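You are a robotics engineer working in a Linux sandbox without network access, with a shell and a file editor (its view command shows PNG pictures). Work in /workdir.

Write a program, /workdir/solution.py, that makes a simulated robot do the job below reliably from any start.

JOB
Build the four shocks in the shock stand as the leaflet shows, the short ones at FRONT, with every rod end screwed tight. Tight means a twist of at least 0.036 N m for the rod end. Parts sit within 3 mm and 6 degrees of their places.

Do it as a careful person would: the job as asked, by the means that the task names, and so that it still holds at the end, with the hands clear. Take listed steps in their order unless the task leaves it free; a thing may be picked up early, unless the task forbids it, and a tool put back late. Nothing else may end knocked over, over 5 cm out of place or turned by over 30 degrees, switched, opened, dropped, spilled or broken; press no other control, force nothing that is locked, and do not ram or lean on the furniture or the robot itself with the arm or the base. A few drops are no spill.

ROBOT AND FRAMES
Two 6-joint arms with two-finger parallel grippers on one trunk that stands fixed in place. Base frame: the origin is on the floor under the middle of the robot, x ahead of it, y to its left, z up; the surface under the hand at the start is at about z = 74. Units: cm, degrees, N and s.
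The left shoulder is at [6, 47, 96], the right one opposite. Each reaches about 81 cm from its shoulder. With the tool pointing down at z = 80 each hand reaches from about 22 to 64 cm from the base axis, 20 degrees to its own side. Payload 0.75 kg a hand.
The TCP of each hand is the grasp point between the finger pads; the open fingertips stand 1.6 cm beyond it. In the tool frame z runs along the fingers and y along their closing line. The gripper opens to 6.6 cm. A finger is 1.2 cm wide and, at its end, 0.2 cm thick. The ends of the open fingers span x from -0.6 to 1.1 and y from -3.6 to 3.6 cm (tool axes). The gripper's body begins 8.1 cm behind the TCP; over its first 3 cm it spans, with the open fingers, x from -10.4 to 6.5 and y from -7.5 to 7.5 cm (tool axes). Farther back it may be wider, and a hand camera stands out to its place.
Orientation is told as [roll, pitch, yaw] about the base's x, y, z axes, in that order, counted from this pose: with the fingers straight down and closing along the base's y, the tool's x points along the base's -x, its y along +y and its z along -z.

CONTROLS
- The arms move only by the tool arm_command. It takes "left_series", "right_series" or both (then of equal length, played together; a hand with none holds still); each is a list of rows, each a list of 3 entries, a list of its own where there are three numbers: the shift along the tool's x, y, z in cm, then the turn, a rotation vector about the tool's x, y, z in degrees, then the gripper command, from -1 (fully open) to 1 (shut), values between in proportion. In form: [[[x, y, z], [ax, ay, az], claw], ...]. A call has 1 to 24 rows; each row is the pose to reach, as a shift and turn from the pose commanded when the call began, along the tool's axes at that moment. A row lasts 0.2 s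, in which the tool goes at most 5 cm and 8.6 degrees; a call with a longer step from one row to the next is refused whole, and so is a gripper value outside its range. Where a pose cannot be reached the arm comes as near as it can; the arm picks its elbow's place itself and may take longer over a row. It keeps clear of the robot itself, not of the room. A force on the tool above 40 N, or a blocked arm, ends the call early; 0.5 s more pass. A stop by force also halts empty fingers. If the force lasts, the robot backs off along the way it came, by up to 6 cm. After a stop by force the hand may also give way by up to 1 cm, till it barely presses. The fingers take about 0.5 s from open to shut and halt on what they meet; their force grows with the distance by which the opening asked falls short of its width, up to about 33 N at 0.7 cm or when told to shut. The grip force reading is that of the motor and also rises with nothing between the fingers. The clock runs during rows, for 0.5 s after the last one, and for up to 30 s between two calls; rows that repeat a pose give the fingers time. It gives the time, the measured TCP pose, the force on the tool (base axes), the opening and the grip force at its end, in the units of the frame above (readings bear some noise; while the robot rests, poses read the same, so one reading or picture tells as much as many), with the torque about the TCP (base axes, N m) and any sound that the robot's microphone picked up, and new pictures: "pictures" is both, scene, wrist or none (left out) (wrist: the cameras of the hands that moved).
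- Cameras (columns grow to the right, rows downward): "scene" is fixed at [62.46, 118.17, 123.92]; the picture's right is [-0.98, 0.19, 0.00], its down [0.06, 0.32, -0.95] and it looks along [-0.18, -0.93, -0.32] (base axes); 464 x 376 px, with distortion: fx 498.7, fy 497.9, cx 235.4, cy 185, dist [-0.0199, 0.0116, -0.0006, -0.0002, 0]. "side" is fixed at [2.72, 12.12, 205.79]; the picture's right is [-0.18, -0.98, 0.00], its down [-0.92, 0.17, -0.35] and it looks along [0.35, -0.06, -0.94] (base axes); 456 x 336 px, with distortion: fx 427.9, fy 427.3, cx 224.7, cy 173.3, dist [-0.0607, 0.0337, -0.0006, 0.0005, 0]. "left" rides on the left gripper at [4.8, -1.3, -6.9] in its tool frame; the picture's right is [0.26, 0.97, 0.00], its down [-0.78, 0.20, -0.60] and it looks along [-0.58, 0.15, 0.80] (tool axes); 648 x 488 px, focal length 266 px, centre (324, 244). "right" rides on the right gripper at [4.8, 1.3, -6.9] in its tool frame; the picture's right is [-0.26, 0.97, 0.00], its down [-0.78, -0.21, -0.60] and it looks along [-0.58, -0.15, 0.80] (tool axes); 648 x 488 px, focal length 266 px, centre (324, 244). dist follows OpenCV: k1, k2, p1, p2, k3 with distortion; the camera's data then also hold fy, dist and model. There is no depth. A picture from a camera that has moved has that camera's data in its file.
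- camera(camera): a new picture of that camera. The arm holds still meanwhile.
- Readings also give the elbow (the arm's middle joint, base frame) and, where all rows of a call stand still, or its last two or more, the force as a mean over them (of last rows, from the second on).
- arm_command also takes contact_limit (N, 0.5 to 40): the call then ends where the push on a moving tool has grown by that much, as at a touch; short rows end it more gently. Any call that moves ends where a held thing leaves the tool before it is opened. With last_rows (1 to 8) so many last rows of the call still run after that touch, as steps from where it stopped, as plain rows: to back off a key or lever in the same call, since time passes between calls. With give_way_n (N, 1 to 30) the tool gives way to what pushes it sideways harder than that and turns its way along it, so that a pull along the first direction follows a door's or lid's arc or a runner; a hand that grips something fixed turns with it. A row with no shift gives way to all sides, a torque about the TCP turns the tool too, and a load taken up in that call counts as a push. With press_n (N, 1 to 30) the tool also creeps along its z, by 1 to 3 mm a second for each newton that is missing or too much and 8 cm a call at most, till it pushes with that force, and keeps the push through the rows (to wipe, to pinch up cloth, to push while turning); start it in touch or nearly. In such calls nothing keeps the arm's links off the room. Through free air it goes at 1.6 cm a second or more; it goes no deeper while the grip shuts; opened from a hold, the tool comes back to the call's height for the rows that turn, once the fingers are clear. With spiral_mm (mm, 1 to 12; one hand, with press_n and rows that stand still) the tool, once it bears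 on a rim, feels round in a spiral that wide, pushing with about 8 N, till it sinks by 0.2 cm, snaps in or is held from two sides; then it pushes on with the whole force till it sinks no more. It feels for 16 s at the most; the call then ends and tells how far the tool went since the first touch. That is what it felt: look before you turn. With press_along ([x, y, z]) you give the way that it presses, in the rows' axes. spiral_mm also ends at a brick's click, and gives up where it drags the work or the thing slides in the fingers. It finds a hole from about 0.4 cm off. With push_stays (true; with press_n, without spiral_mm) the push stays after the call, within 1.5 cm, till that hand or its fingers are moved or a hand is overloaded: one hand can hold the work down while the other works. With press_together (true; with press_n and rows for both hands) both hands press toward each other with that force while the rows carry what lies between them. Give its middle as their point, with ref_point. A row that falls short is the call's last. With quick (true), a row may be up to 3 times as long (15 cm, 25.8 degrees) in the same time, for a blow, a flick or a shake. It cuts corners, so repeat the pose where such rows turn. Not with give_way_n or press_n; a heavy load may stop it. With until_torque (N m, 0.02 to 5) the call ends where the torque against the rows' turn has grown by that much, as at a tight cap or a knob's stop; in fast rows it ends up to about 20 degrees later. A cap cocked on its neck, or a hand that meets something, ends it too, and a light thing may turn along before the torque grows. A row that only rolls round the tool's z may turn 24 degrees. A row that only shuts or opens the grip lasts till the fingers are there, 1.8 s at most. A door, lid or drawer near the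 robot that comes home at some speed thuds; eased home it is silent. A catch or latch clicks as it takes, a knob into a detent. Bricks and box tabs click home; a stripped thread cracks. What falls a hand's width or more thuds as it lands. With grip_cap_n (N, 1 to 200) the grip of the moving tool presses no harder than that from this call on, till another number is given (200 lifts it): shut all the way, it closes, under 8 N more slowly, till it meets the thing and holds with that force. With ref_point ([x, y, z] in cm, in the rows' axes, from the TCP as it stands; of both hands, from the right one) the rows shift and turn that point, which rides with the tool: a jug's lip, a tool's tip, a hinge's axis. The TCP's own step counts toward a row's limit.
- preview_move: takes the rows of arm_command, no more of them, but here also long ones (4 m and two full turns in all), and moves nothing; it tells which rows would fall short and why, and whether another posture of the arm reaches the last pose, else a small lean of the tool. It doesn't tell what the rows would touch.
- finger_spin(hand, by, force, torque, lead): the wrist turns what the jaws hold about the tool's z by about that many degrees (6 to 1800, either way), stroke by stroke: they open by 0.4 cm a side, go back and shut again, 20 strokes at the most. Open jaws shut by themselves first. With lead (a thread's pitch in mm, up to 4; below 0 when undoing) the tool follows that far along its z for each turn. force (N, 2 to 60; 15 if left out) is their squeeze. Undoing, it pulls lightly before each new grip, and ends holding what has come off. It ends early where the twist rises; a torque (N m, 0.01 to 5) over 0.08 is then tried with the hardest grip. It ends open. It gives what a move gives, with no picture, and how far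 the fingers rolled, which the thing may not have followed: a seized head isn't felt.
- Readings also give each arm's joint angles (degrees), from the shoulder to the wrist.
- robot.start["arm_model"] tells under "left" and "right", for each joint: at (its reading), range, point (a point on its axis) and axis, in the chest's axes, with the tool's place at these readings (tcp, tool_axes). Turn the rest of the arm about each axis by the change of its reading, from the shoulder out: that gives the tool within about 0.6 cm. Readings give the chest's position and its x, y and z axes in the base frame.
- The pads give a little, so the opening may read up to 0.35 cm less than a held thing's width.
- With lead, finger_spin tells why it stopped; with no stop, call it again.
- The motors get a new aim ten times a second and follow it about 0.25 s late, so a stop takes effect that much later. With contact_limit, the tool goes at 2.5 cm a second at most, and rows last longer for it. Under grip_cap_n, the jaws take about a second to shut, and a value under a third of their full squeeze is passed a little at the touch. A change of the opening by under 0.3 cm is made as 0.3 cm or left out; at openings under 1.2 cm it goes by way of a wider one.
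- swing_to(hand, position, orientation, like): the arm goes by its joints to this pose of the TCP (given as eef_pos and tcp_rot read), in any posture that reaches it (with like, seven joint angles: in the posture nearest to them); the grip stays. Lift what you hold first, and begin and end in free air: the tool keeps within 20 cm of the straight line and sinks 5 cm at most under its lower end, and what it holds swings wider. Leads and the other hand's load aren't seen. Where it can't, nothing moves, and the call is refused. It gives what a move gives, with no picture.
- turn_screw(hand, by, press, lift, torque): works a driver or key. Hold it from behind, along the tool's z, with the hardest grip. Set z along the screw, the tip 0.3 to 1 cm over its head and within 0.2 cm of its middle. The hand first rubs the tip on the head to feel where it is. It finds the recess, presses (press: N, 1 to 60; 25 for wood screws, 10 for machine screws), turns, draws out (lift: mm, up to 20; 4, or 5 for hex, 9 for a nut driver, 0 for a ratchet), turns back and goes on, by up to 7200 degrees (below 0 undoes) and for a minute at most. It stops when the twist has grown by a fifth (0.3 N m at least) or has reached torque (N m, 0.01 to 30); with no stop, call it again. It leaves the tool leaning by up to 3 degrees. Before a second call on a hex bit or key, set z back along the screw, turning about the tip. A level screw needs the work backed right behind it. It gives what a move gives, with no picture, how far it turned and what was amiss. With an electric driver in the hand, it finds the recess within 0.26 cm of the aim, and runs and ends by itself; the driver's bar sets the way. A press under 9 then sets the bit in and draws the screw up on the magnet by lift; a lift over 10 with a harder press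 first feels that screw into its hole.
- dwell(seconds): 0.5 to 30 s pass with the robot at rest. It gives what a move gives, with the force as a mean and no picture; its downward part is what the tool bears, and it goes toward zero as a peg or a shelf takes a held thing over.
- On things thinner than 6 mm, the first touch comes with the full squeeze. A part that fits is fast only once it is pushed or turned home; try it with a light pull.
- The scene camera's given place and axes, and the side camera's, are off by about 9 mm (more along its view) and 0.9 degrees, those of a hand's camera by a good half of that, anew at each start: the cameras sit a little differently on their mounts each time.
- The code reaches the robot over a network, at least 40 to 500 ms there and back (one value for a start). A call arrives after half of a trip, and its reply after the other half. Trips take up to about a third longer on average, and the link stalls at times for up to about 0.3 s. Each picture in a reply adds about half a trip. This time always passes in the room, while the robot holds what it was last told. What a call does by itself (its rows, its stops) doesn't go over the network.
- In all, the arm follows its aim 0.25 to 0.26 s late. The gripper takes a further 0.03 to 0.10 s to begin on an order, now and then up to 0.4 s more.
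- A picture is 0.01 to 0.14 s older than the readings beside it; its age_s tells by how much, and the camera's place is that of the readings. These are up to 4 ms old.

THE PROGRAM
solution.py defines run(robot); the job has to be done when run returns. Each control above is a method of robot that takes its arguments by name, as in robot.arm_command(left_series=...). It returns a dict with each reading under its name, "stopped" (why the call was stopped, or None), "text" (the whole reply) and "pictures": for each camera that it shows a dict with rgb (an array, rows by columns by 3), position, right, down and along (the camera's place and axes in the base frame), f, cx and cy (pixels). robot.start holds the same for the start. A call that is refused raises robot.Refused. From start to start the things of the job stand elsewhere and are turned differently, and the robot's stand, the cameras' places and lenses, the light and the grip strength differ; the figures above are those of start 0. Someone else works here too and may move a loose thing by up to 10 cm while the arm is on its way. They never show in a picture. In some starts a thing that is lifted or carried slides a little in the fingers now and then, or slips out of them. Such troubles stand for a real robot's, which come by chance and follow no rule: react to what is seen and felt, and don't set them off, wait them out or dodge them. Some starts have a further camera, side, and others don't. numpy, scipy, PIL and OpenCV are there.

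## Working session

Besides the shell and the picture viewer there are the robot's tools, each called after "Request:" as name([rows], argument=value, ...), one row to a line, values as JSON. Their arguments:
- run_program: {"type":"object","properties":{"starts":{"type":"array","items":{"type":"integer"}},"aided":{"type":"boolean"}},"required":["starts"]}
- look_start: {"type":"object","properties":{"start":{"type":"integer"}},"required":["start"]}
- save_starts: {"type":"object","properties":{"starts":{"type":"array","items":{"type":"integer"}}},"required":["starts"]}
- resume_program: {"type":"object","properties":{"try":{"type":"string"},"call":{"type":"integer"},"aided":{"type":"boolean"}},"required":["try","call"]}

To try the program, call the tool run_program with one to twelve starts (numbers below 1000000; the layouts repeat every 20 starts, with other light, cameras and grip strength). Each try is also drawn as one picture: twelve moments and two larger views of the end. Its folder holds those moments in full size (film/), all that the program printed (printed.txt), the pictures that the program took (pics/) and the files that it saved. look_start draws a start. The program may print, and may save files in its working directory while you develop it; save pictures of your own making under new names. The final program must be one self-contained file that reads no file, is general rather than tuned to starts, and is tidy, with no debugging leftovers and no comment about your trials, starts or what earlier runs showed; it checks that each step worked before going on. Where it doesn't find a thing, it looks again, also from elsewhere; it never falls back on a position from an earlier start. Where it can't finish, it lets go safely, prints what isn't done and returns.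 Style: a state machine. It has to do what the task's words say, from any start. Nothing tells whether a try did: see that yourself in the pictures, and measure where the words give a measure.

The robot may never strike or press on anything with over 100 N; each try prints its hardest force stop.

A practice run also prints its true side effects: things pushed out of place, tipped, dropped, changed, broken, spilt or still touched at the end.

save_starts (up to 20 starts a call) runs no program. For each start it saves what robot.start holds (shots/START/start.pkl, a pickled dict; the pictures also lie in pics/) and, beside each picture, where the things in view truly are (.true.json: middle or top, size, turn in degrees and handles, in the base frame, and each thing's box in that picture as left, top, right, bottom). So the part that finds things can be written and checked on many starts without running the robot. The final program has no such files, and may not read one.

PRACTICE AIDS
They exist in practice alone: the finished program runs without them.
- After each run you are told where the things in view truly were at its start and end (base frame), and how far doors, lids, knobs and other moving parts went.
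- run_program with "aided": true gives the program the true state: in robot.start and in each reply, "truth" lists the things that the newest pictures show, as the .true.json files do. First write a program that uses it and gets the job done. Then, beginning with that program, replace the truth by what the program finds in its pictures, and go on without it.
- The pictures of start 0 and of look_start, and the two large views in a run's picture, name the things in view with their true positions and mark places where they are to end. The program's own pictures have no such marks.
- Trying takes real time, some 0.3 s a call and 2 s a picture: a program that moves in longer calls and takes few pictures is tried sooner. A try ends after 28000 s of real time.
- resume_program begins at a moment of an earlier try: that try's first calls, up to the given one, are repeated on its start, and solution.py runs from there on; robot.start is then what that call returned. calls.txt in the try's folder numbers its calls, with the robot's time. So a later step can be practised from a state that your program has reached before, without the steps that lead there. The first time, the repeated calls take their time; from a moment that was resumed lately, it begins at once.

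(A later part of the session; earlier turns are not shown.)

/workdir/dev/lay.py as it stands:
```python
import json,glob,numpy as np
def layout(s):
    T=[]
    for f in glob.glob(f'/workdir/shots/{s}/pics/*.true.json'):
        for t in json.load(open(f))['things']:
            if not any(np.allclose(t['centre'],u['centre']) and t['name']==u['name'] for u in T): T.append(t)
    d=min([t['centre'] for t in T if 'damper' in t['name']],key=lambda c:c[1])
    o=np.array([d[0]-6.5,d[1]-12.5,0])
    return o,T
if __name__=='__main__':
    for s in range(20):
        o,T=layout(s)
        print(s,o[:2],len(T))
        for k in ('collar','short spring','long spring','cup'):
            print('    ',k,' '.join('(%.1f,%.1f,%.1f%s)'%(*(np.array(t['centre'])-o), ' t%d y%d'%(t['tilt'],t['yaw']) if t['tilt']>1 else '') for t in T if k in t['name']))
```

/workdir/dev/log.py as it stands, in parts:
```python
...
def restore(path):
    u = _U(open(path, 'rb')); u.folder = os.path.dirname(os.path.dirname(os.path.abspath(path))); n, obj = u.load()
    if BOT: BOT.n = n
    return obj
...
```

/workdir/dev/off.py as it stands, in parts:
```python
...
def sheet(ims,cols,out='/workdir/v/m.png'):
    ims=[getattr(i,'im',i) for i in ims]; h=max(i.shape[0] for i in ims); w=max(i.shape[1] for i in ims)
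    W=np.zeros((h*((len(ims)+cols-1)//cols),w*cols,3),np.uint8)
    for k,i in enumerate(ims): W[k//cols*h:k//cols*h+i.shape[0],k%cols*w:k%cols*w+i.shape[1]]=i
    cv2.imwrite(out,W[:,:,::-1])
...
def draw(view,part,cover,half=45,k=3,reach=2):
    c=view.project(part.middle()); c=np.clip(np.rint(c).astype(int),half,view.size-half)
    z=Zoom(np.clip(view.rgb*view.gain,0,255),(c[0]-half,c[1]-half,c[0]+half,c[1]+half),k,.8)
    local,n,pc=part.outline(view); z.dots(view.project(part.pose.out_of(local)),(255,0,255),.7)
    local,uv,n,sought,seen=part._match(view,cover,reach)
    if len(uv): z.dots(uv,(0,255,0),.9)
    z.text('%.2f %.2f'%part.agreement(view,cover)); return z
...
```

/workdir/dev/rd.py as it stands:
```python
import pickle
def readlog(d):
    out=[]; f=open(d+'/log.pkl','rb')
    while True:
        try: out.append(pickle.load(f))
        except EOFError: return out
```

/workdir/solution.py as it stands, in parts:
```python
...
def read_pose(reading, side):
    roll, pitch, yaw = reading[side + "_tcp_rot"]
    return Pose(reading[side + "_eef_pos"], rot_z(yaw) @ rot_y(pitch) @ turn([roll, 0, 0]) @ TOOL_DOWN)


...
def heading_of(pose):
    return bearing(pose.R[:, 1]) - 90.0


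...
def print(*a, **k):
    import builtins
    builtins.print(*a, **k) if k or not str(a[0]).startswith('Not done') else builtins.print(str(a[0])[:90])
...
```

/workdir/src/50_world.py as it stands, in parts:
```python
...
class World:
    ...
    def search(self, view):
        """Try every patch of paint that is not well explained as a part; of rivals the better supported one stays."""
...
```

```bash
cd /workdir; grep -h "TRUE" runs/01[456]_start0/log.txt | sed 's/\[ *[-0-9. ]*\] y/y/g' | cut -c1-120; grep -h "SLOT_PLAY =" runs/01[456]_start0/solution.py; cat > /tmp/a.py <<'E'
exec(open('/workdir/dev/off.py').read())
import re
for d in ('018_start42','018_start59','018_start55'):
    d='/workdir/runs/'+d; L=readlog(d); T=open(d+'/log.txt').read().splitlines()
    for i,l in enumerate(T):
        if 'TRUE [' in l and 'loose' not in l:
            n1=int(l[1:].split()[0]); j=i
            while 'stopped:' not in T[j]: j-=1
            n=int(T[j][1:].split()[0]); side=[k for k in L[n][2] if 'series' in k][0][:-7]
            print(d[-2:],side,[ (round(heading_of(read_pose(L[k][3],side)),1),L[k][3][side+'_torque'][2],L[k][3][side+'_opening']) for k in range(n-1,n+3)],re.findall(r'y(-\d+)',l))
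print(L[n][3]['stopped'])
E
python3 /tmp/a.py | sed 's/np.float64//g'
```

```text
[502 1184]    TRUE ['y-91.0 t0', 'y-89.0 t0', 'y-92.0 t0', 'y-90.0 t0']
[511 1204]    TRUE ['y-91.0 t0', 'y-89.0 t0', 'y-92.0 t0', 'y-90.0 t0']
[596 1498]    TRUE ['y-91.0 t0', 'y-89.0 t0', 'y-92.0 t0', 'y-92.0 t0']
[604 1517]    TRUE ['y-91.0 t0', 'y-89.0 t0', 'y-92.0 t0', 'y-91.0 t0']
[490 1067]    TRUE ['y-91.0 t0', 'y-89.0 t0', 'y-95.0 t0', 'y-90.0 t0']
SLOT_PLAY = 8.0
SLOT_PLAY = 9.0
42 right [((-208.2), -0.1, 2.24), ((-246.8), -0.09, 1.03), ((-234.8), -0.03, 1.03), ((-234.8), 0.01, 2.81)] ['-86', '-91', '-90', '-92']
42 right [((-203.8), -0.11, 2.24), ((-245.1), 0.01, 1.03), ((-233.4), -0.13, 1.03), ((-233.4), 0.02, 2.81)] ['-86', '-88', '-90', '-92']
42 right [((-218.1), -0.14, 2.24), ((-248.8), -0.06, 1.03), ((-237.6), -0.04, 1.03), ((-237.3), -0.12, 2.81)] ['-86', '-88', '-87', '-92']
42 right [((-212.4), -0.1, 2.17), ((-220.4), -0.06, 1.03), ((-208.7), -0.04, 1.03), ((-208.6), -0.12, 2.81)] ['-86', '-88', '-87', '-84']
59 right [((-210.4), -0.11, 2.18), ((-232.9), 0.0, 1.04), ((-221.0), -0.01, 1.04), ((-221.0), -0.02, 2.85)] ['-91', '-92', '-88', '-86']
59 right [((-205.8), -0.13, 2.18), ((-232.1), -0.05, 1.07), ((-220.8), -0.03, 1.04), ((-220.8), -0.05, 2.74)] ['-91', '-92', '-88', '-89']
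59 right [((-256.1), 0.03, 2.18), ((88.2), -0.07, 1.07), ((-260.0), -0.08, 1.07), ((-260.1), -0.08, 2.77)] ['-91', '-88', '-88', '-89']
59 right [((82.0), -0.04, 2.26), ((75.4), -0.1, 1.15), ((87.4), -0.08, 1.07), ((87.3), -0.05, 2.77)] ['-96', '-88', '-88', '-89']
55 right [((-256.4), -0.08, 2.2), ((-264.3), -0.05, 1.03), ((-252.7), -0.05, 1.03), ((-252.8), -0.04, 2.84)] ['-92', '-90', '-90', '-87']
55 left [((-5.1), -0.11, 2.24), ((-40.6), 0.05, 1.03), ((-29.3), -0.03, 1.03), ((-29.3), 0.01, 2.84)] ['-88', '-90', '-90', '-87']
55 right [((81.9), -0.03, 2.22), ((48.0), -0.03, 1.12), ((59.7), 0.03, 1.12), ((59.8), -0.03, 2.82)] ['-88', '-90', '-87', '-87']
stopped in row 7 (right hand): the torque grew by the amount asked; the commanded pose is now the measured one
```

```bash
cd /workdir; grep -B12 "TRUE" runs/016_start0/log.txt | cut -c1-230 | sed 's/dq \[[^]]*\]//' | tail -14;  grep -B12 "TRUE" runs/015_start0/log.txt | cut -c1-230 | sed 's/dq \[[^]]*\]//' | tail -1; ls runs/016_start0/ck | tail -4; sed -n '/== tighten/,/TRUE/p' runs/018_start59/log.txt | grep -v "move r 1 \|settled" | cut -c1-230 | sed 's/dq \[[^]]*\]//' | tail -60 | cut -c1-170
```

```text
[482 1055] stopped: stopped in row 4 (right hand): the torque grew by the amount asked; the commanded pose is now the measured one
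[482 1055]    move r 19 to [ 0.13 -2.45 89.38] miss [-0.27  0.3   0.04]  F [-10.4, -10.1, -0.3] T [0.03, -0.18, -0.09] op 1.2 33.1 
[483 1057]    move r 1 to [-0.07 -2.27 89.38] miss [ 0.24  0.02 -0.47]  F [8.5, 7.4, -0.8] T [-0.1, -0.02, 0.02] op 2.19 0.0 
[484 1058]    move r 1 to [-0.04 -2.28 89.38] miss [0.11 0.3  0.38]  F [-6.4, -5.9, 0.6] T [-0.01, 0.1, 0.0] op 2.19 0.0 
[485 1060]    move r 1 to [-0.03 -2.27 89.39] miss [-0.03  0.05 -0.46]  F [-4.5, -4.8, -2.5] T [-0.01, -0.14, 0.04] op 2.19 0.1 
[485 1060]    settled r [-0.04  0.04 -0.46] [-0.38  1.78  0.3 ]
[486 1062] stopped: stopped in row 4 (right hand): the torque grew by the amount asked; the commanded pose is now the measured one
[486 1062]    move r 19 to [ 0.13 -2.45 89.38] miss [-0.31  0.28 -0.36]  F [-9.2, -9.8, -0.5] T [0.18, -0.15, 0.01] op 1.08 33.1 
[487 1064]    move r 3 to [-0.05 -2.27 89.38] miss [ 0.03  0.03 -0.33]  F [5.1, 4.5, -0.3] T [-0.13, 0.22, 0.06] op 1.05 33.4 
[488 1065]    opening r 2.8000000000000003 -> 2.82 0.0 
[489 1067]    move r 4 to [-0.05 -2.23 92.58] miss [0.02 0.05 0.1 ]  F [-10.8, -10.9, -2.8] T [0.0, -0.13, 0.03] op 2.82 0.2 
[489 1067] TIGHT 1
[490 1067]    TRUE ['[ 0.   7.2 81.2] y-91.0 t0', '[ 0.   2.4 81.2] y-89.0 t0', '[ 0.  -2.4 82. ] y-95.0 t0', '[-0.1 -7.3 82. ] y-90.0 t0']
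[604 1517]    TRUE ['[ 0.1  7.2 81.2] y-91.0 t0', '[ 0.   2.5 81.2] y-89.0 t0', '[ 0.1 -2.4 82. ] y-92.0 t0', '[ 0.  -7.2 82. ] y-91.0 t0']
0464_choose_.pkl
0464_run_down_.pkl
0481_tighten_.pkl
0490_choose_.pkl
[589 1243]    look r True 114 0.61 [ 0.02 -0.01  0.01 -0.02 -0.02 -0.03]
[589 1243] TIGHT 1 [ 0.02 -0.15  0.04] sup 0.86
[590 1243]    TRUE ['[ 0.1  7.2 81.2] y-91.0 t0', '[ 0.   2.4 81.2] y-92.0 t0', '[ 0.  -7.2 82. ] y-88.0 t0', '[ 0.  -2.4 82. ] y-86.0 t0']
[640 1377] == tighten
[641 1381] stopped: stopped in row 9 (right hand): the torque grew by the amount asked; the commanded pose is now the measured one
[641 1381]    move r 32 to [ 0.03 -2.7  89.25] miss [-0.2   0.66  0.07]  F [0.3, -0.6, -0.4] T [0.05, -0.01, -0.1] op 1.04 22.3 
[642 1383]    move r 2 to [-0.27 -2.28 89.25] miss [-0.06  0.06 -0.27]  F [5.9, 3.1, 0.2] T [0.07, -0.06, -0.04] op 2.15 0.0 
[643 1387] stopped: stopped in row 10 (right hand): the torque grew by the amount asked; the commanded pose is now the measured one
[643 1387]    move r 32 to [ 0.03 -2.7  89.25] miss [-0.16  0.52 -0.26]  F [-4.0, -1.3, 0.3] T [0.12, -0.13, -0.11] op 1.07 21.7 
[644 1389]    move r 3 to [-0.27 -2.28 89.25] miss [-0.04  0.02 -0.31]  F [5.7, 4.4, 0.2] T [0.05, -0.07, -0.08] op 2.15 0.0 
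[646 1395] stopped: stopped in row 11 (right hand): the torque grew by the amount asked; the commanded pose is now the measured one
[646 1395]    move r 32 to [ 0.03 -2.7  89.25] miss [-0.13  0.6  -0.21]  F [-0.4, -0.8, 0.2] T [0.06, -0.02, -0.07] op 1.07 22.3 
[647 1397]    move r 3 to [-0.27 -2.28 89.25] miss [-0.08 -0.06 -0.19]  F [-6.0, -3.4, -1.6] T [0.0, -0.06, -0.11] op 2.18 0.1 
[648 1402] stopped: stopped in row 12 (right hand): the torque grew by the amount asked; the commanded pose is now the measured one
[648 1402]    move r 32 to [ 0.03 -2.7  89.25] miss [-0.15  0.62 -0.18]  F [0.4, 0.2, 0.9] T [0.06, -0.03, -0.13] op 1.07 21.8 
[649 1404]    move r 3 to [-0.27 -2.28 89.25] miss [ 0.01 -0.03 -0.41]  F [7.9, 6.3, -0.3] T [-0.11, 0.04, -0.08] op 2.18 0.1 
[651 1410] stopped: stopped in row 12 (right hand): the torque grew by the amount asked; the commanded pose is now the measured one
[651 1410]    move r 32 to [ 0.03 -2.7  89.25] miss [-0.09  0.66 -0.1 ]  F [6.2, 4.5, 2.7] T [-0.07, 0.06, -0.05] op 1.07 22.2 
[652 1412]    move r 3 to [-0.27 -2.28 89.25] miss [-0.17 -0.07 -0.25]  F [-3.1, -2.5, -1.9] T [0.05, -0.07, -0.05] op 2.18 0.0 
[653 1416] stopped: stopped in row 12 (right hand): the torque grew by the amount asked; the commanded pose is now the measured one
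[653 1416]    move r 32 to [ 0.03 -2.7  89.25] miss [-0.03  0.56 -0.23]  F [6.7, 5.4, 2.2] T [-0.15, 0.03, -0.03] op 1.07 22.2 
[654 1418]    move r 3 to [-0.27 -2.28 89.25] miss [-0.07 -0.18 -0.17]  F [-4.8, -3.0, -2.6] T [-0.03, -0.07, -0.11] op 2.18 0.1 
[656 1424] stopped: stopped in row 12 (right hand): the torque grew by the amount asked; the commanded pose is now the measured one
[656 1424]    move r 32 to [ 0.03 -2.7  89.25] miss [-0.06  0.74 -0.18]  F [11.8, 7.9, 4.8] T [-0.12, 0.03, -0.06] op 1.07 22.0 
[657 1427]    move r 3 to [-0.27 -2.28 89.25] miss [-0.33 -0.1  -0.25]  F [-4.7, -2.6, -0.8] T [-0.01, 0.01, -0.1] op 2.18 0.1 
[660 1432] stopped: stopped in row 6 (right hand): the torque grew by the amount asked; the commanded pose is now the measured one
[660 1432]    move r 32 to [ 0.03 -2.7  89.25] miss [-0.47  0.48 -0.32]  F [-5.1, -4.4, 0.0] T [0.1, -0.04, -0.05] op 1.07 21.7 
[661 1434]    move r 3 to [-0.23 -2.21 89.25] miss [-0.08 -0.07 -0.22]  F [-9.9, -6.5, -1.3] T [0.02, -0.12, -0.03] op 1.04 22.0 
[662 1435]    opening r 2.8000000000000003 -> 2.74 0.0 
[663 1437]    move r 4 to [-0.31 -2.25 92.54] miss [-0.12 -0.12 -0.46]  F [-4.4, -3.1, -3.0] T [0.03, -0.09, 0.07] op 2.74 0.1 
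[664 1437]    look r True 123 0.64 [ 0.03  0.01  0.01  0.02 -0.03 -0.03]
[664 1437] TIGHT 2 [-0.02 -0.09 -0.06] sup 0.87
[665 1437]    TRUE ['[ 0.1  7.2 81.2] y-91.0 t0', '[ 0.   2.4 81.2] y-92.0 t0', '[ 0.  -7.2 82. ] y-88.0 t0', '[ 0.  -2.4 82. ] y-89.0 t0']
[710 1575] == tighten
[712 1578] stopped: stopped in row 4 (right hand): the torque grew by the amount asked; the commanded pose is now the measured one
[712 1578]    move r 18 to [ 0.2   2.3  87.77] miss [-0.39  0.28 -0.26]  F [-14.1, -10.9, -0.5] T [0.19, -0.13, -0.04] op 1.07 21.7 
[714 1582] stopped: stopped in row 4 (right hand): the torque grew by the amount asked; the commanded pose is now the measured one
[714 1582]    move r 18 to [ 0.2   2.3  87.77] miss [-0.27  0.48 -0.16]  F [1.5, 1.5, 1.1] T [-0.06, -0.03, -0.07] op 1.07 21.9 
[715 1583]    move r 3 to [-0.04  2.62 87.77] miss [-0.13 -0.09 -0.16]  F [-8.4, -6.3, 0.7] T [0.2, -0.14, -0.08] op 1.07 22.3 
[716 1584]    opening r 2.8000000000000003 -> 2.77 0.0 
[717 1586]    move r 4 to [-0.14  2.55 91.12] miss [-0.11 -0.04  0.13]  F [-13.3, -10.3, -3.8] T [0.01, -0.11, 0.08] op 2.77 0.0 
[718 1586]    look r True 87 0.81 [ 0.01 -0.    0.01  0.01 -0.02 -0.  ]
[718 1586] TIGHT 3 [-0.05 -0.1  -0.18] sup 0.75
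[719 1586]    TRUE ['[ 0.1  7.2 81.2] y-91.0 t0', '[ 0.   2.4 81.2] y-88.0 t0', '[ 0.  -7.2 82. ] y-88.0 t0', '[ 0.  -2.4 82. ] y-89.0 t0']
[785 1754] == tighten
[786 1759] stopped: stopped in row 9 (right hand): the torque grew by the amount asked; the commanded pose is now the measured one
[786 1759]    move r 11 to [ 0.05  7.2  87.88] miss [-0.07  0.09 -0.14]  F [9.3, 9.2, 2.9] T [-0.23, 0.1, -0.02] op 1.15 21.6 
[787 1761]    move r 3 to [ 0.01  7.25 87.88] miss [-0.15 -0.25 -0.04]  F [-12.4, -9.2, -0.6] T [-0.01, -0.06, -0.08] op 2.26 0.0 
[789 1769]    move r 11 to [ 0.05  7.2  87.88] miss [-0.15 -0.07 -0.36]  F [1.0, 1.3, 0.5] T [0.0, 0.19, 0.18] op 1.18 21.9 
[790 1771]    move r 4 to [ 0.01  7.25 87.88] miss [-0.09 -0.11 -0.25]  F [-2.3, -0.7, -0.5] T [-0.09, -0.01, -0.06] op 2.18 0.0 
[791 1773] stopped: stopped in row 4 (right hand): the torque grew by the amount asked; the commanded pose is now the measured one
[791 1773]    move r 11 to [ 0.05  7.2  87.88] miss [-0.26 -0.04 -0.2 ]  F [-14.5, -10.7, -0.8] T [-0.01, -0.12, -0.05] op 1.15 21.9 
[793 1777] stopped: stopped in row 4 (right hand): the torque grew by the amount asked; the commanded pose is now the measured one
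[793 1777]    move r 11 to [ 0.05  7.2  87.88] miss [-0.14  0.24  0.12]  F [-14.6, -10.5, -0.2] T [0.0, -0.11, -0.1] op 1.15 21.7 
[794 1778]    move r 3 to [ 0.    7.25 87.88] miss [-0.03  0.11  0.05]  F [-14.6, -10.0, 1.1] T [0.11, -0.01, -0.08] op 1.07 22.0 
[795 1780]    opening r 2.8000000000000003 -> 2.77 0.1 
[796 1782]    move r 4 to [ 0.09  7.42 91.46] miss [-0.07  0.14  0.08]  F [-16.6, -12.0, -2.9] T [0.0, -0.11, -0.06] op 2.77 0.0 
[797 1782]    look r True 57 0.67 [-0.    0.    0.   -0.   -0.01 -0.01]
[797 1782] TIGHT 4 [ 0.02 -0.02 -0.24] sup 0.85
[798 1782]    TRUE ['[ 0.   7.2 81.2] y-96.0 t0', '[ 0.   2.4 81.2] y-88.0 t0', '[ 0.  -7.2 82. ] y-88.0 t0', '[ 0.  -2.4 82. ] y-89.0 t0']
```

```bash
cd /workdir; grep -l -i "crack" runs/*/log.txt runs/*/printed.txt runs/*/calls.txt 2>/dev/null | head
```

```text
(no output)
```

```bash
cd /workdir/runs; python3 - <<'E'
import glob,re,numpy as np,collections
np.set_printoptions(precision=2,suppress=True,linewidth=200)
S=collections.defaultdict(list)
for d in sorted(glob.glob('01[2-8]_*')):
    for l in open(d+'/log.txt'):
        if 'ROUTE' in l: kind=re.search(r'ROUTE \w+ ([a-z ]+) \[',l).group(1); first=True
        if '  load ' in l and 'agree' in l:
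            a=np.array(re.search(r'agree \[([^\]]*)\]',l).group(1).split(),float).reshape(-1,2); sl=np.array(re.search(r"slid \[([^\]]*)\]",l).group(1).split(),float)
            s=a[:,0]@a[:,1]/(a[:,0].sum()+.1); t=float(re.search(r'tilt (\S+)',l).group(1))
            if kind!='cup':
                S[kind].append(s)
                if first and (s<.45 or t>5 or abs(sl).max()>.75): print(d,l.split(']')[0],kind,'sup %.2f'%s,a.ravel(),'tilt',t,sl,l.split()[3])
            first=False
for k,v in S.items(): print(k,len(v),np.percentile(v,[0,5,25,50,95]))
E
```

```text
Traceback (most recent call last):
  File "<stdin>", line 8, in <module>
AttributeError: 'NoneType' object has no attribute 'group'
```

```bash
cd /workdir/runs; python3 - <<'E'
import glob,re,numpy as np,collections
np.set_printoptions(precision=2,suppress=True,linewidth=200)
S=collections.defaultdict(list)
for d in sorted(glob.glob('01[3-8]_*')):
    kind='?';first=False
    for l in open(d+'/log.txt'):
        if 'ROUTE' in l: kind=re.search(r'ROUTE \w+ ([a-z ]+) \[',l).group(1); first=True
        if '  load ' in l and 'agree' in l and 'slid' in l:
            a=np.array(re.search(r'agree \[([^\]]*)\]',l).group(1).split(),float).reshape(-1,2); sl=np.array(re.search(r"slid \[([^\]]*)\]",l).group(1).split(),float)
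            s=a[:,0]@a[:,1]/(a[:,0].sum()+.1); t=float(re.search(r'tilt (\S+)',l).group(1))
            if kind!='cup':
                S[kind].append(s)
                if first and (s<.45 or t>5 or abs(sl).max()>.75): print(d,l.split(']')[0],kind,'sup %.2f'%s,a.ravel(),'tilt',t,sl,l.split()[3])
            first=False
for k,v in S.items(): print(k,len(v),np.percentile(v,[0,5,25,50,95]))
E
```

```text
017_start19 [79 174 short damper sup 0.30 [0.51 0.75 0.85 0.06] tilt 2.0 [-0.05  0.13  0.4 ] False
short damper 43 [0.3  0.38 0.72 0.78 0.85]
long damper 45 [0.71 0.72 0.74 0.77 0.88]
collar 33 [0.72 0.73 0.79 0.82 0.89]
long spring 14 [0.69 0.7  0.74 0.76 0.83]
short spring 14 [0.6  0.64 0.71 0.78 0.85]
rod end 46 [0.21 0.69 0.77 0.84 0.88]
```

```bash
cd /workdir; grep -n "\[7[0-9] \|\[8[0-4] " runs/017_start19/log.txt | cut -c1-210 | sed 's/dq \[[^]]*\]//' | head -30; cat > /tmp/a.py <<'E'
exec(open('/workdir/dev/off.py').read())
p,views,c=restore('/workdir/runs/017_start19/ck/0079_load.pkl')
sheet([draw(v,p,c,150,2) for v in views],2)
E
python3 /tmp/a.py
```

```text
104:[70 160]    move l 1 to [ 6.29 29.43 86.13] miss [ 0.    0.   -0.05]  F [2.7, -0.4, -2.9] T [-0.08, -0.01, -0.08] op 2.03 0.0 
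105:[70 160]    settled l [ 0.    0.   -0.05] [-0.34  0.   -0.05]
106:[71 162]    move l 1 to [ 6.29 29.43 85.23] miss [ 0.09 -0.01  0.47]  F [2.0, -0.4, 1.5] T [-0.06, 0.09, -0.07] op 2.03 0.0 
107:[72 163]    move l 1 to [ 6.29 29.43 85.23] miss [0.07 0.02 0.3 ]  F [5.3, -2.8, -0.4] T [0.05, -0.02, 0.06] op 2.03 0.1 
108:[73 165]    move l 1 to [ 6.29 29.43 85.23] miss [-0.05 -0.02  0.11]  F [-2.5, 0.2, 0.6] T [0.14, 0.02, 0.0] op 2.03 0.2 
109:[73 165]    settled l [-0.05 -0.02  0.11] [-0.54 -0.25 -0.16]
110:[74 166]    opening l 0.0 -> 0.27 32.5 
111:[75 168]    move l 4 to [ 6.23 29.39 88.37] miss [-0.14  0.1  -0.25]  F [-0.1, 1.1, -2.1] T [0.0, 0.02, -0.1] op 0.27 32.8 
112:[75 168] == carry
113:[75 168] == put_aside
114:[75 168] == carry
115:[76 170]    move l 2 to [ 6.35 29.31 88.16] miss [-0.1   0.08  0.07]  F [-7.6, 3.0, -0.3] T [0.05, -0.11, 0.08] op 0.27 32.1 
116:[77 170]    look l True 229 0.47 [ 0.01  0.    0.    0.   -0.    0.02]
117:[78 174]    move r 11 to [ 2.89 24.48 84.  ] miss [ 0.58 -0.25  0.19]  F [5.9, 4.7, -1.6] T [-0.19, 0.11, 0.04] op 6.59 0.0 
118:[79 174]    look r False 0 0.00 [0. 0. 0. 0. 0. 0.]
119:[79 174]    load False mid [ 6.82 28.71 83.29] yaw 80 tilt 2.0 slid [-0.05  0.13  0.4 ] agree [0.51 0.75 0.85 0.06] ['short damper [ 6.5 29.  80.4] y-65.0 t0']
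120:[79 174] == lose
121:[79 174] SETBACK a short damper slipped from the fingers
122:[79 174] == release
123:[80 176]    opening l 1.38 -> 1.37 0.0 
124:[81 178]    move l 3 to [ 6.46 29.72 90.83] miss [-0.02 -0.08  0.05]  F [1.3, -0.1, -2.0] T [-0.01, -0.07, 0.0] op 1.37 0.1 
125:[81 178] == check
126:[82 178]    look l True 168 0.58 [ 0.01  0.    0.    0.01 -0.01  0.01]
127:[83 178]    look r False 0 0.00 [0. 0. 0. 0. 0. 0.]
128:[83 178] CHECK short damper [-0.05  0.03  0.09] tilt 0.1 sup 0.76 tries 0 ['short damper [ 6.5 29.  80.4] y-65.0 t0']
129:[83 178] == choose
130:[83 178] ROUTE left short damper [ 6.45 29.03 80.51] -> [0.  7.2] the short damper of shock 1 cost 4.4 lean 50 cpu 0.7
131:[83 178] == approach
```

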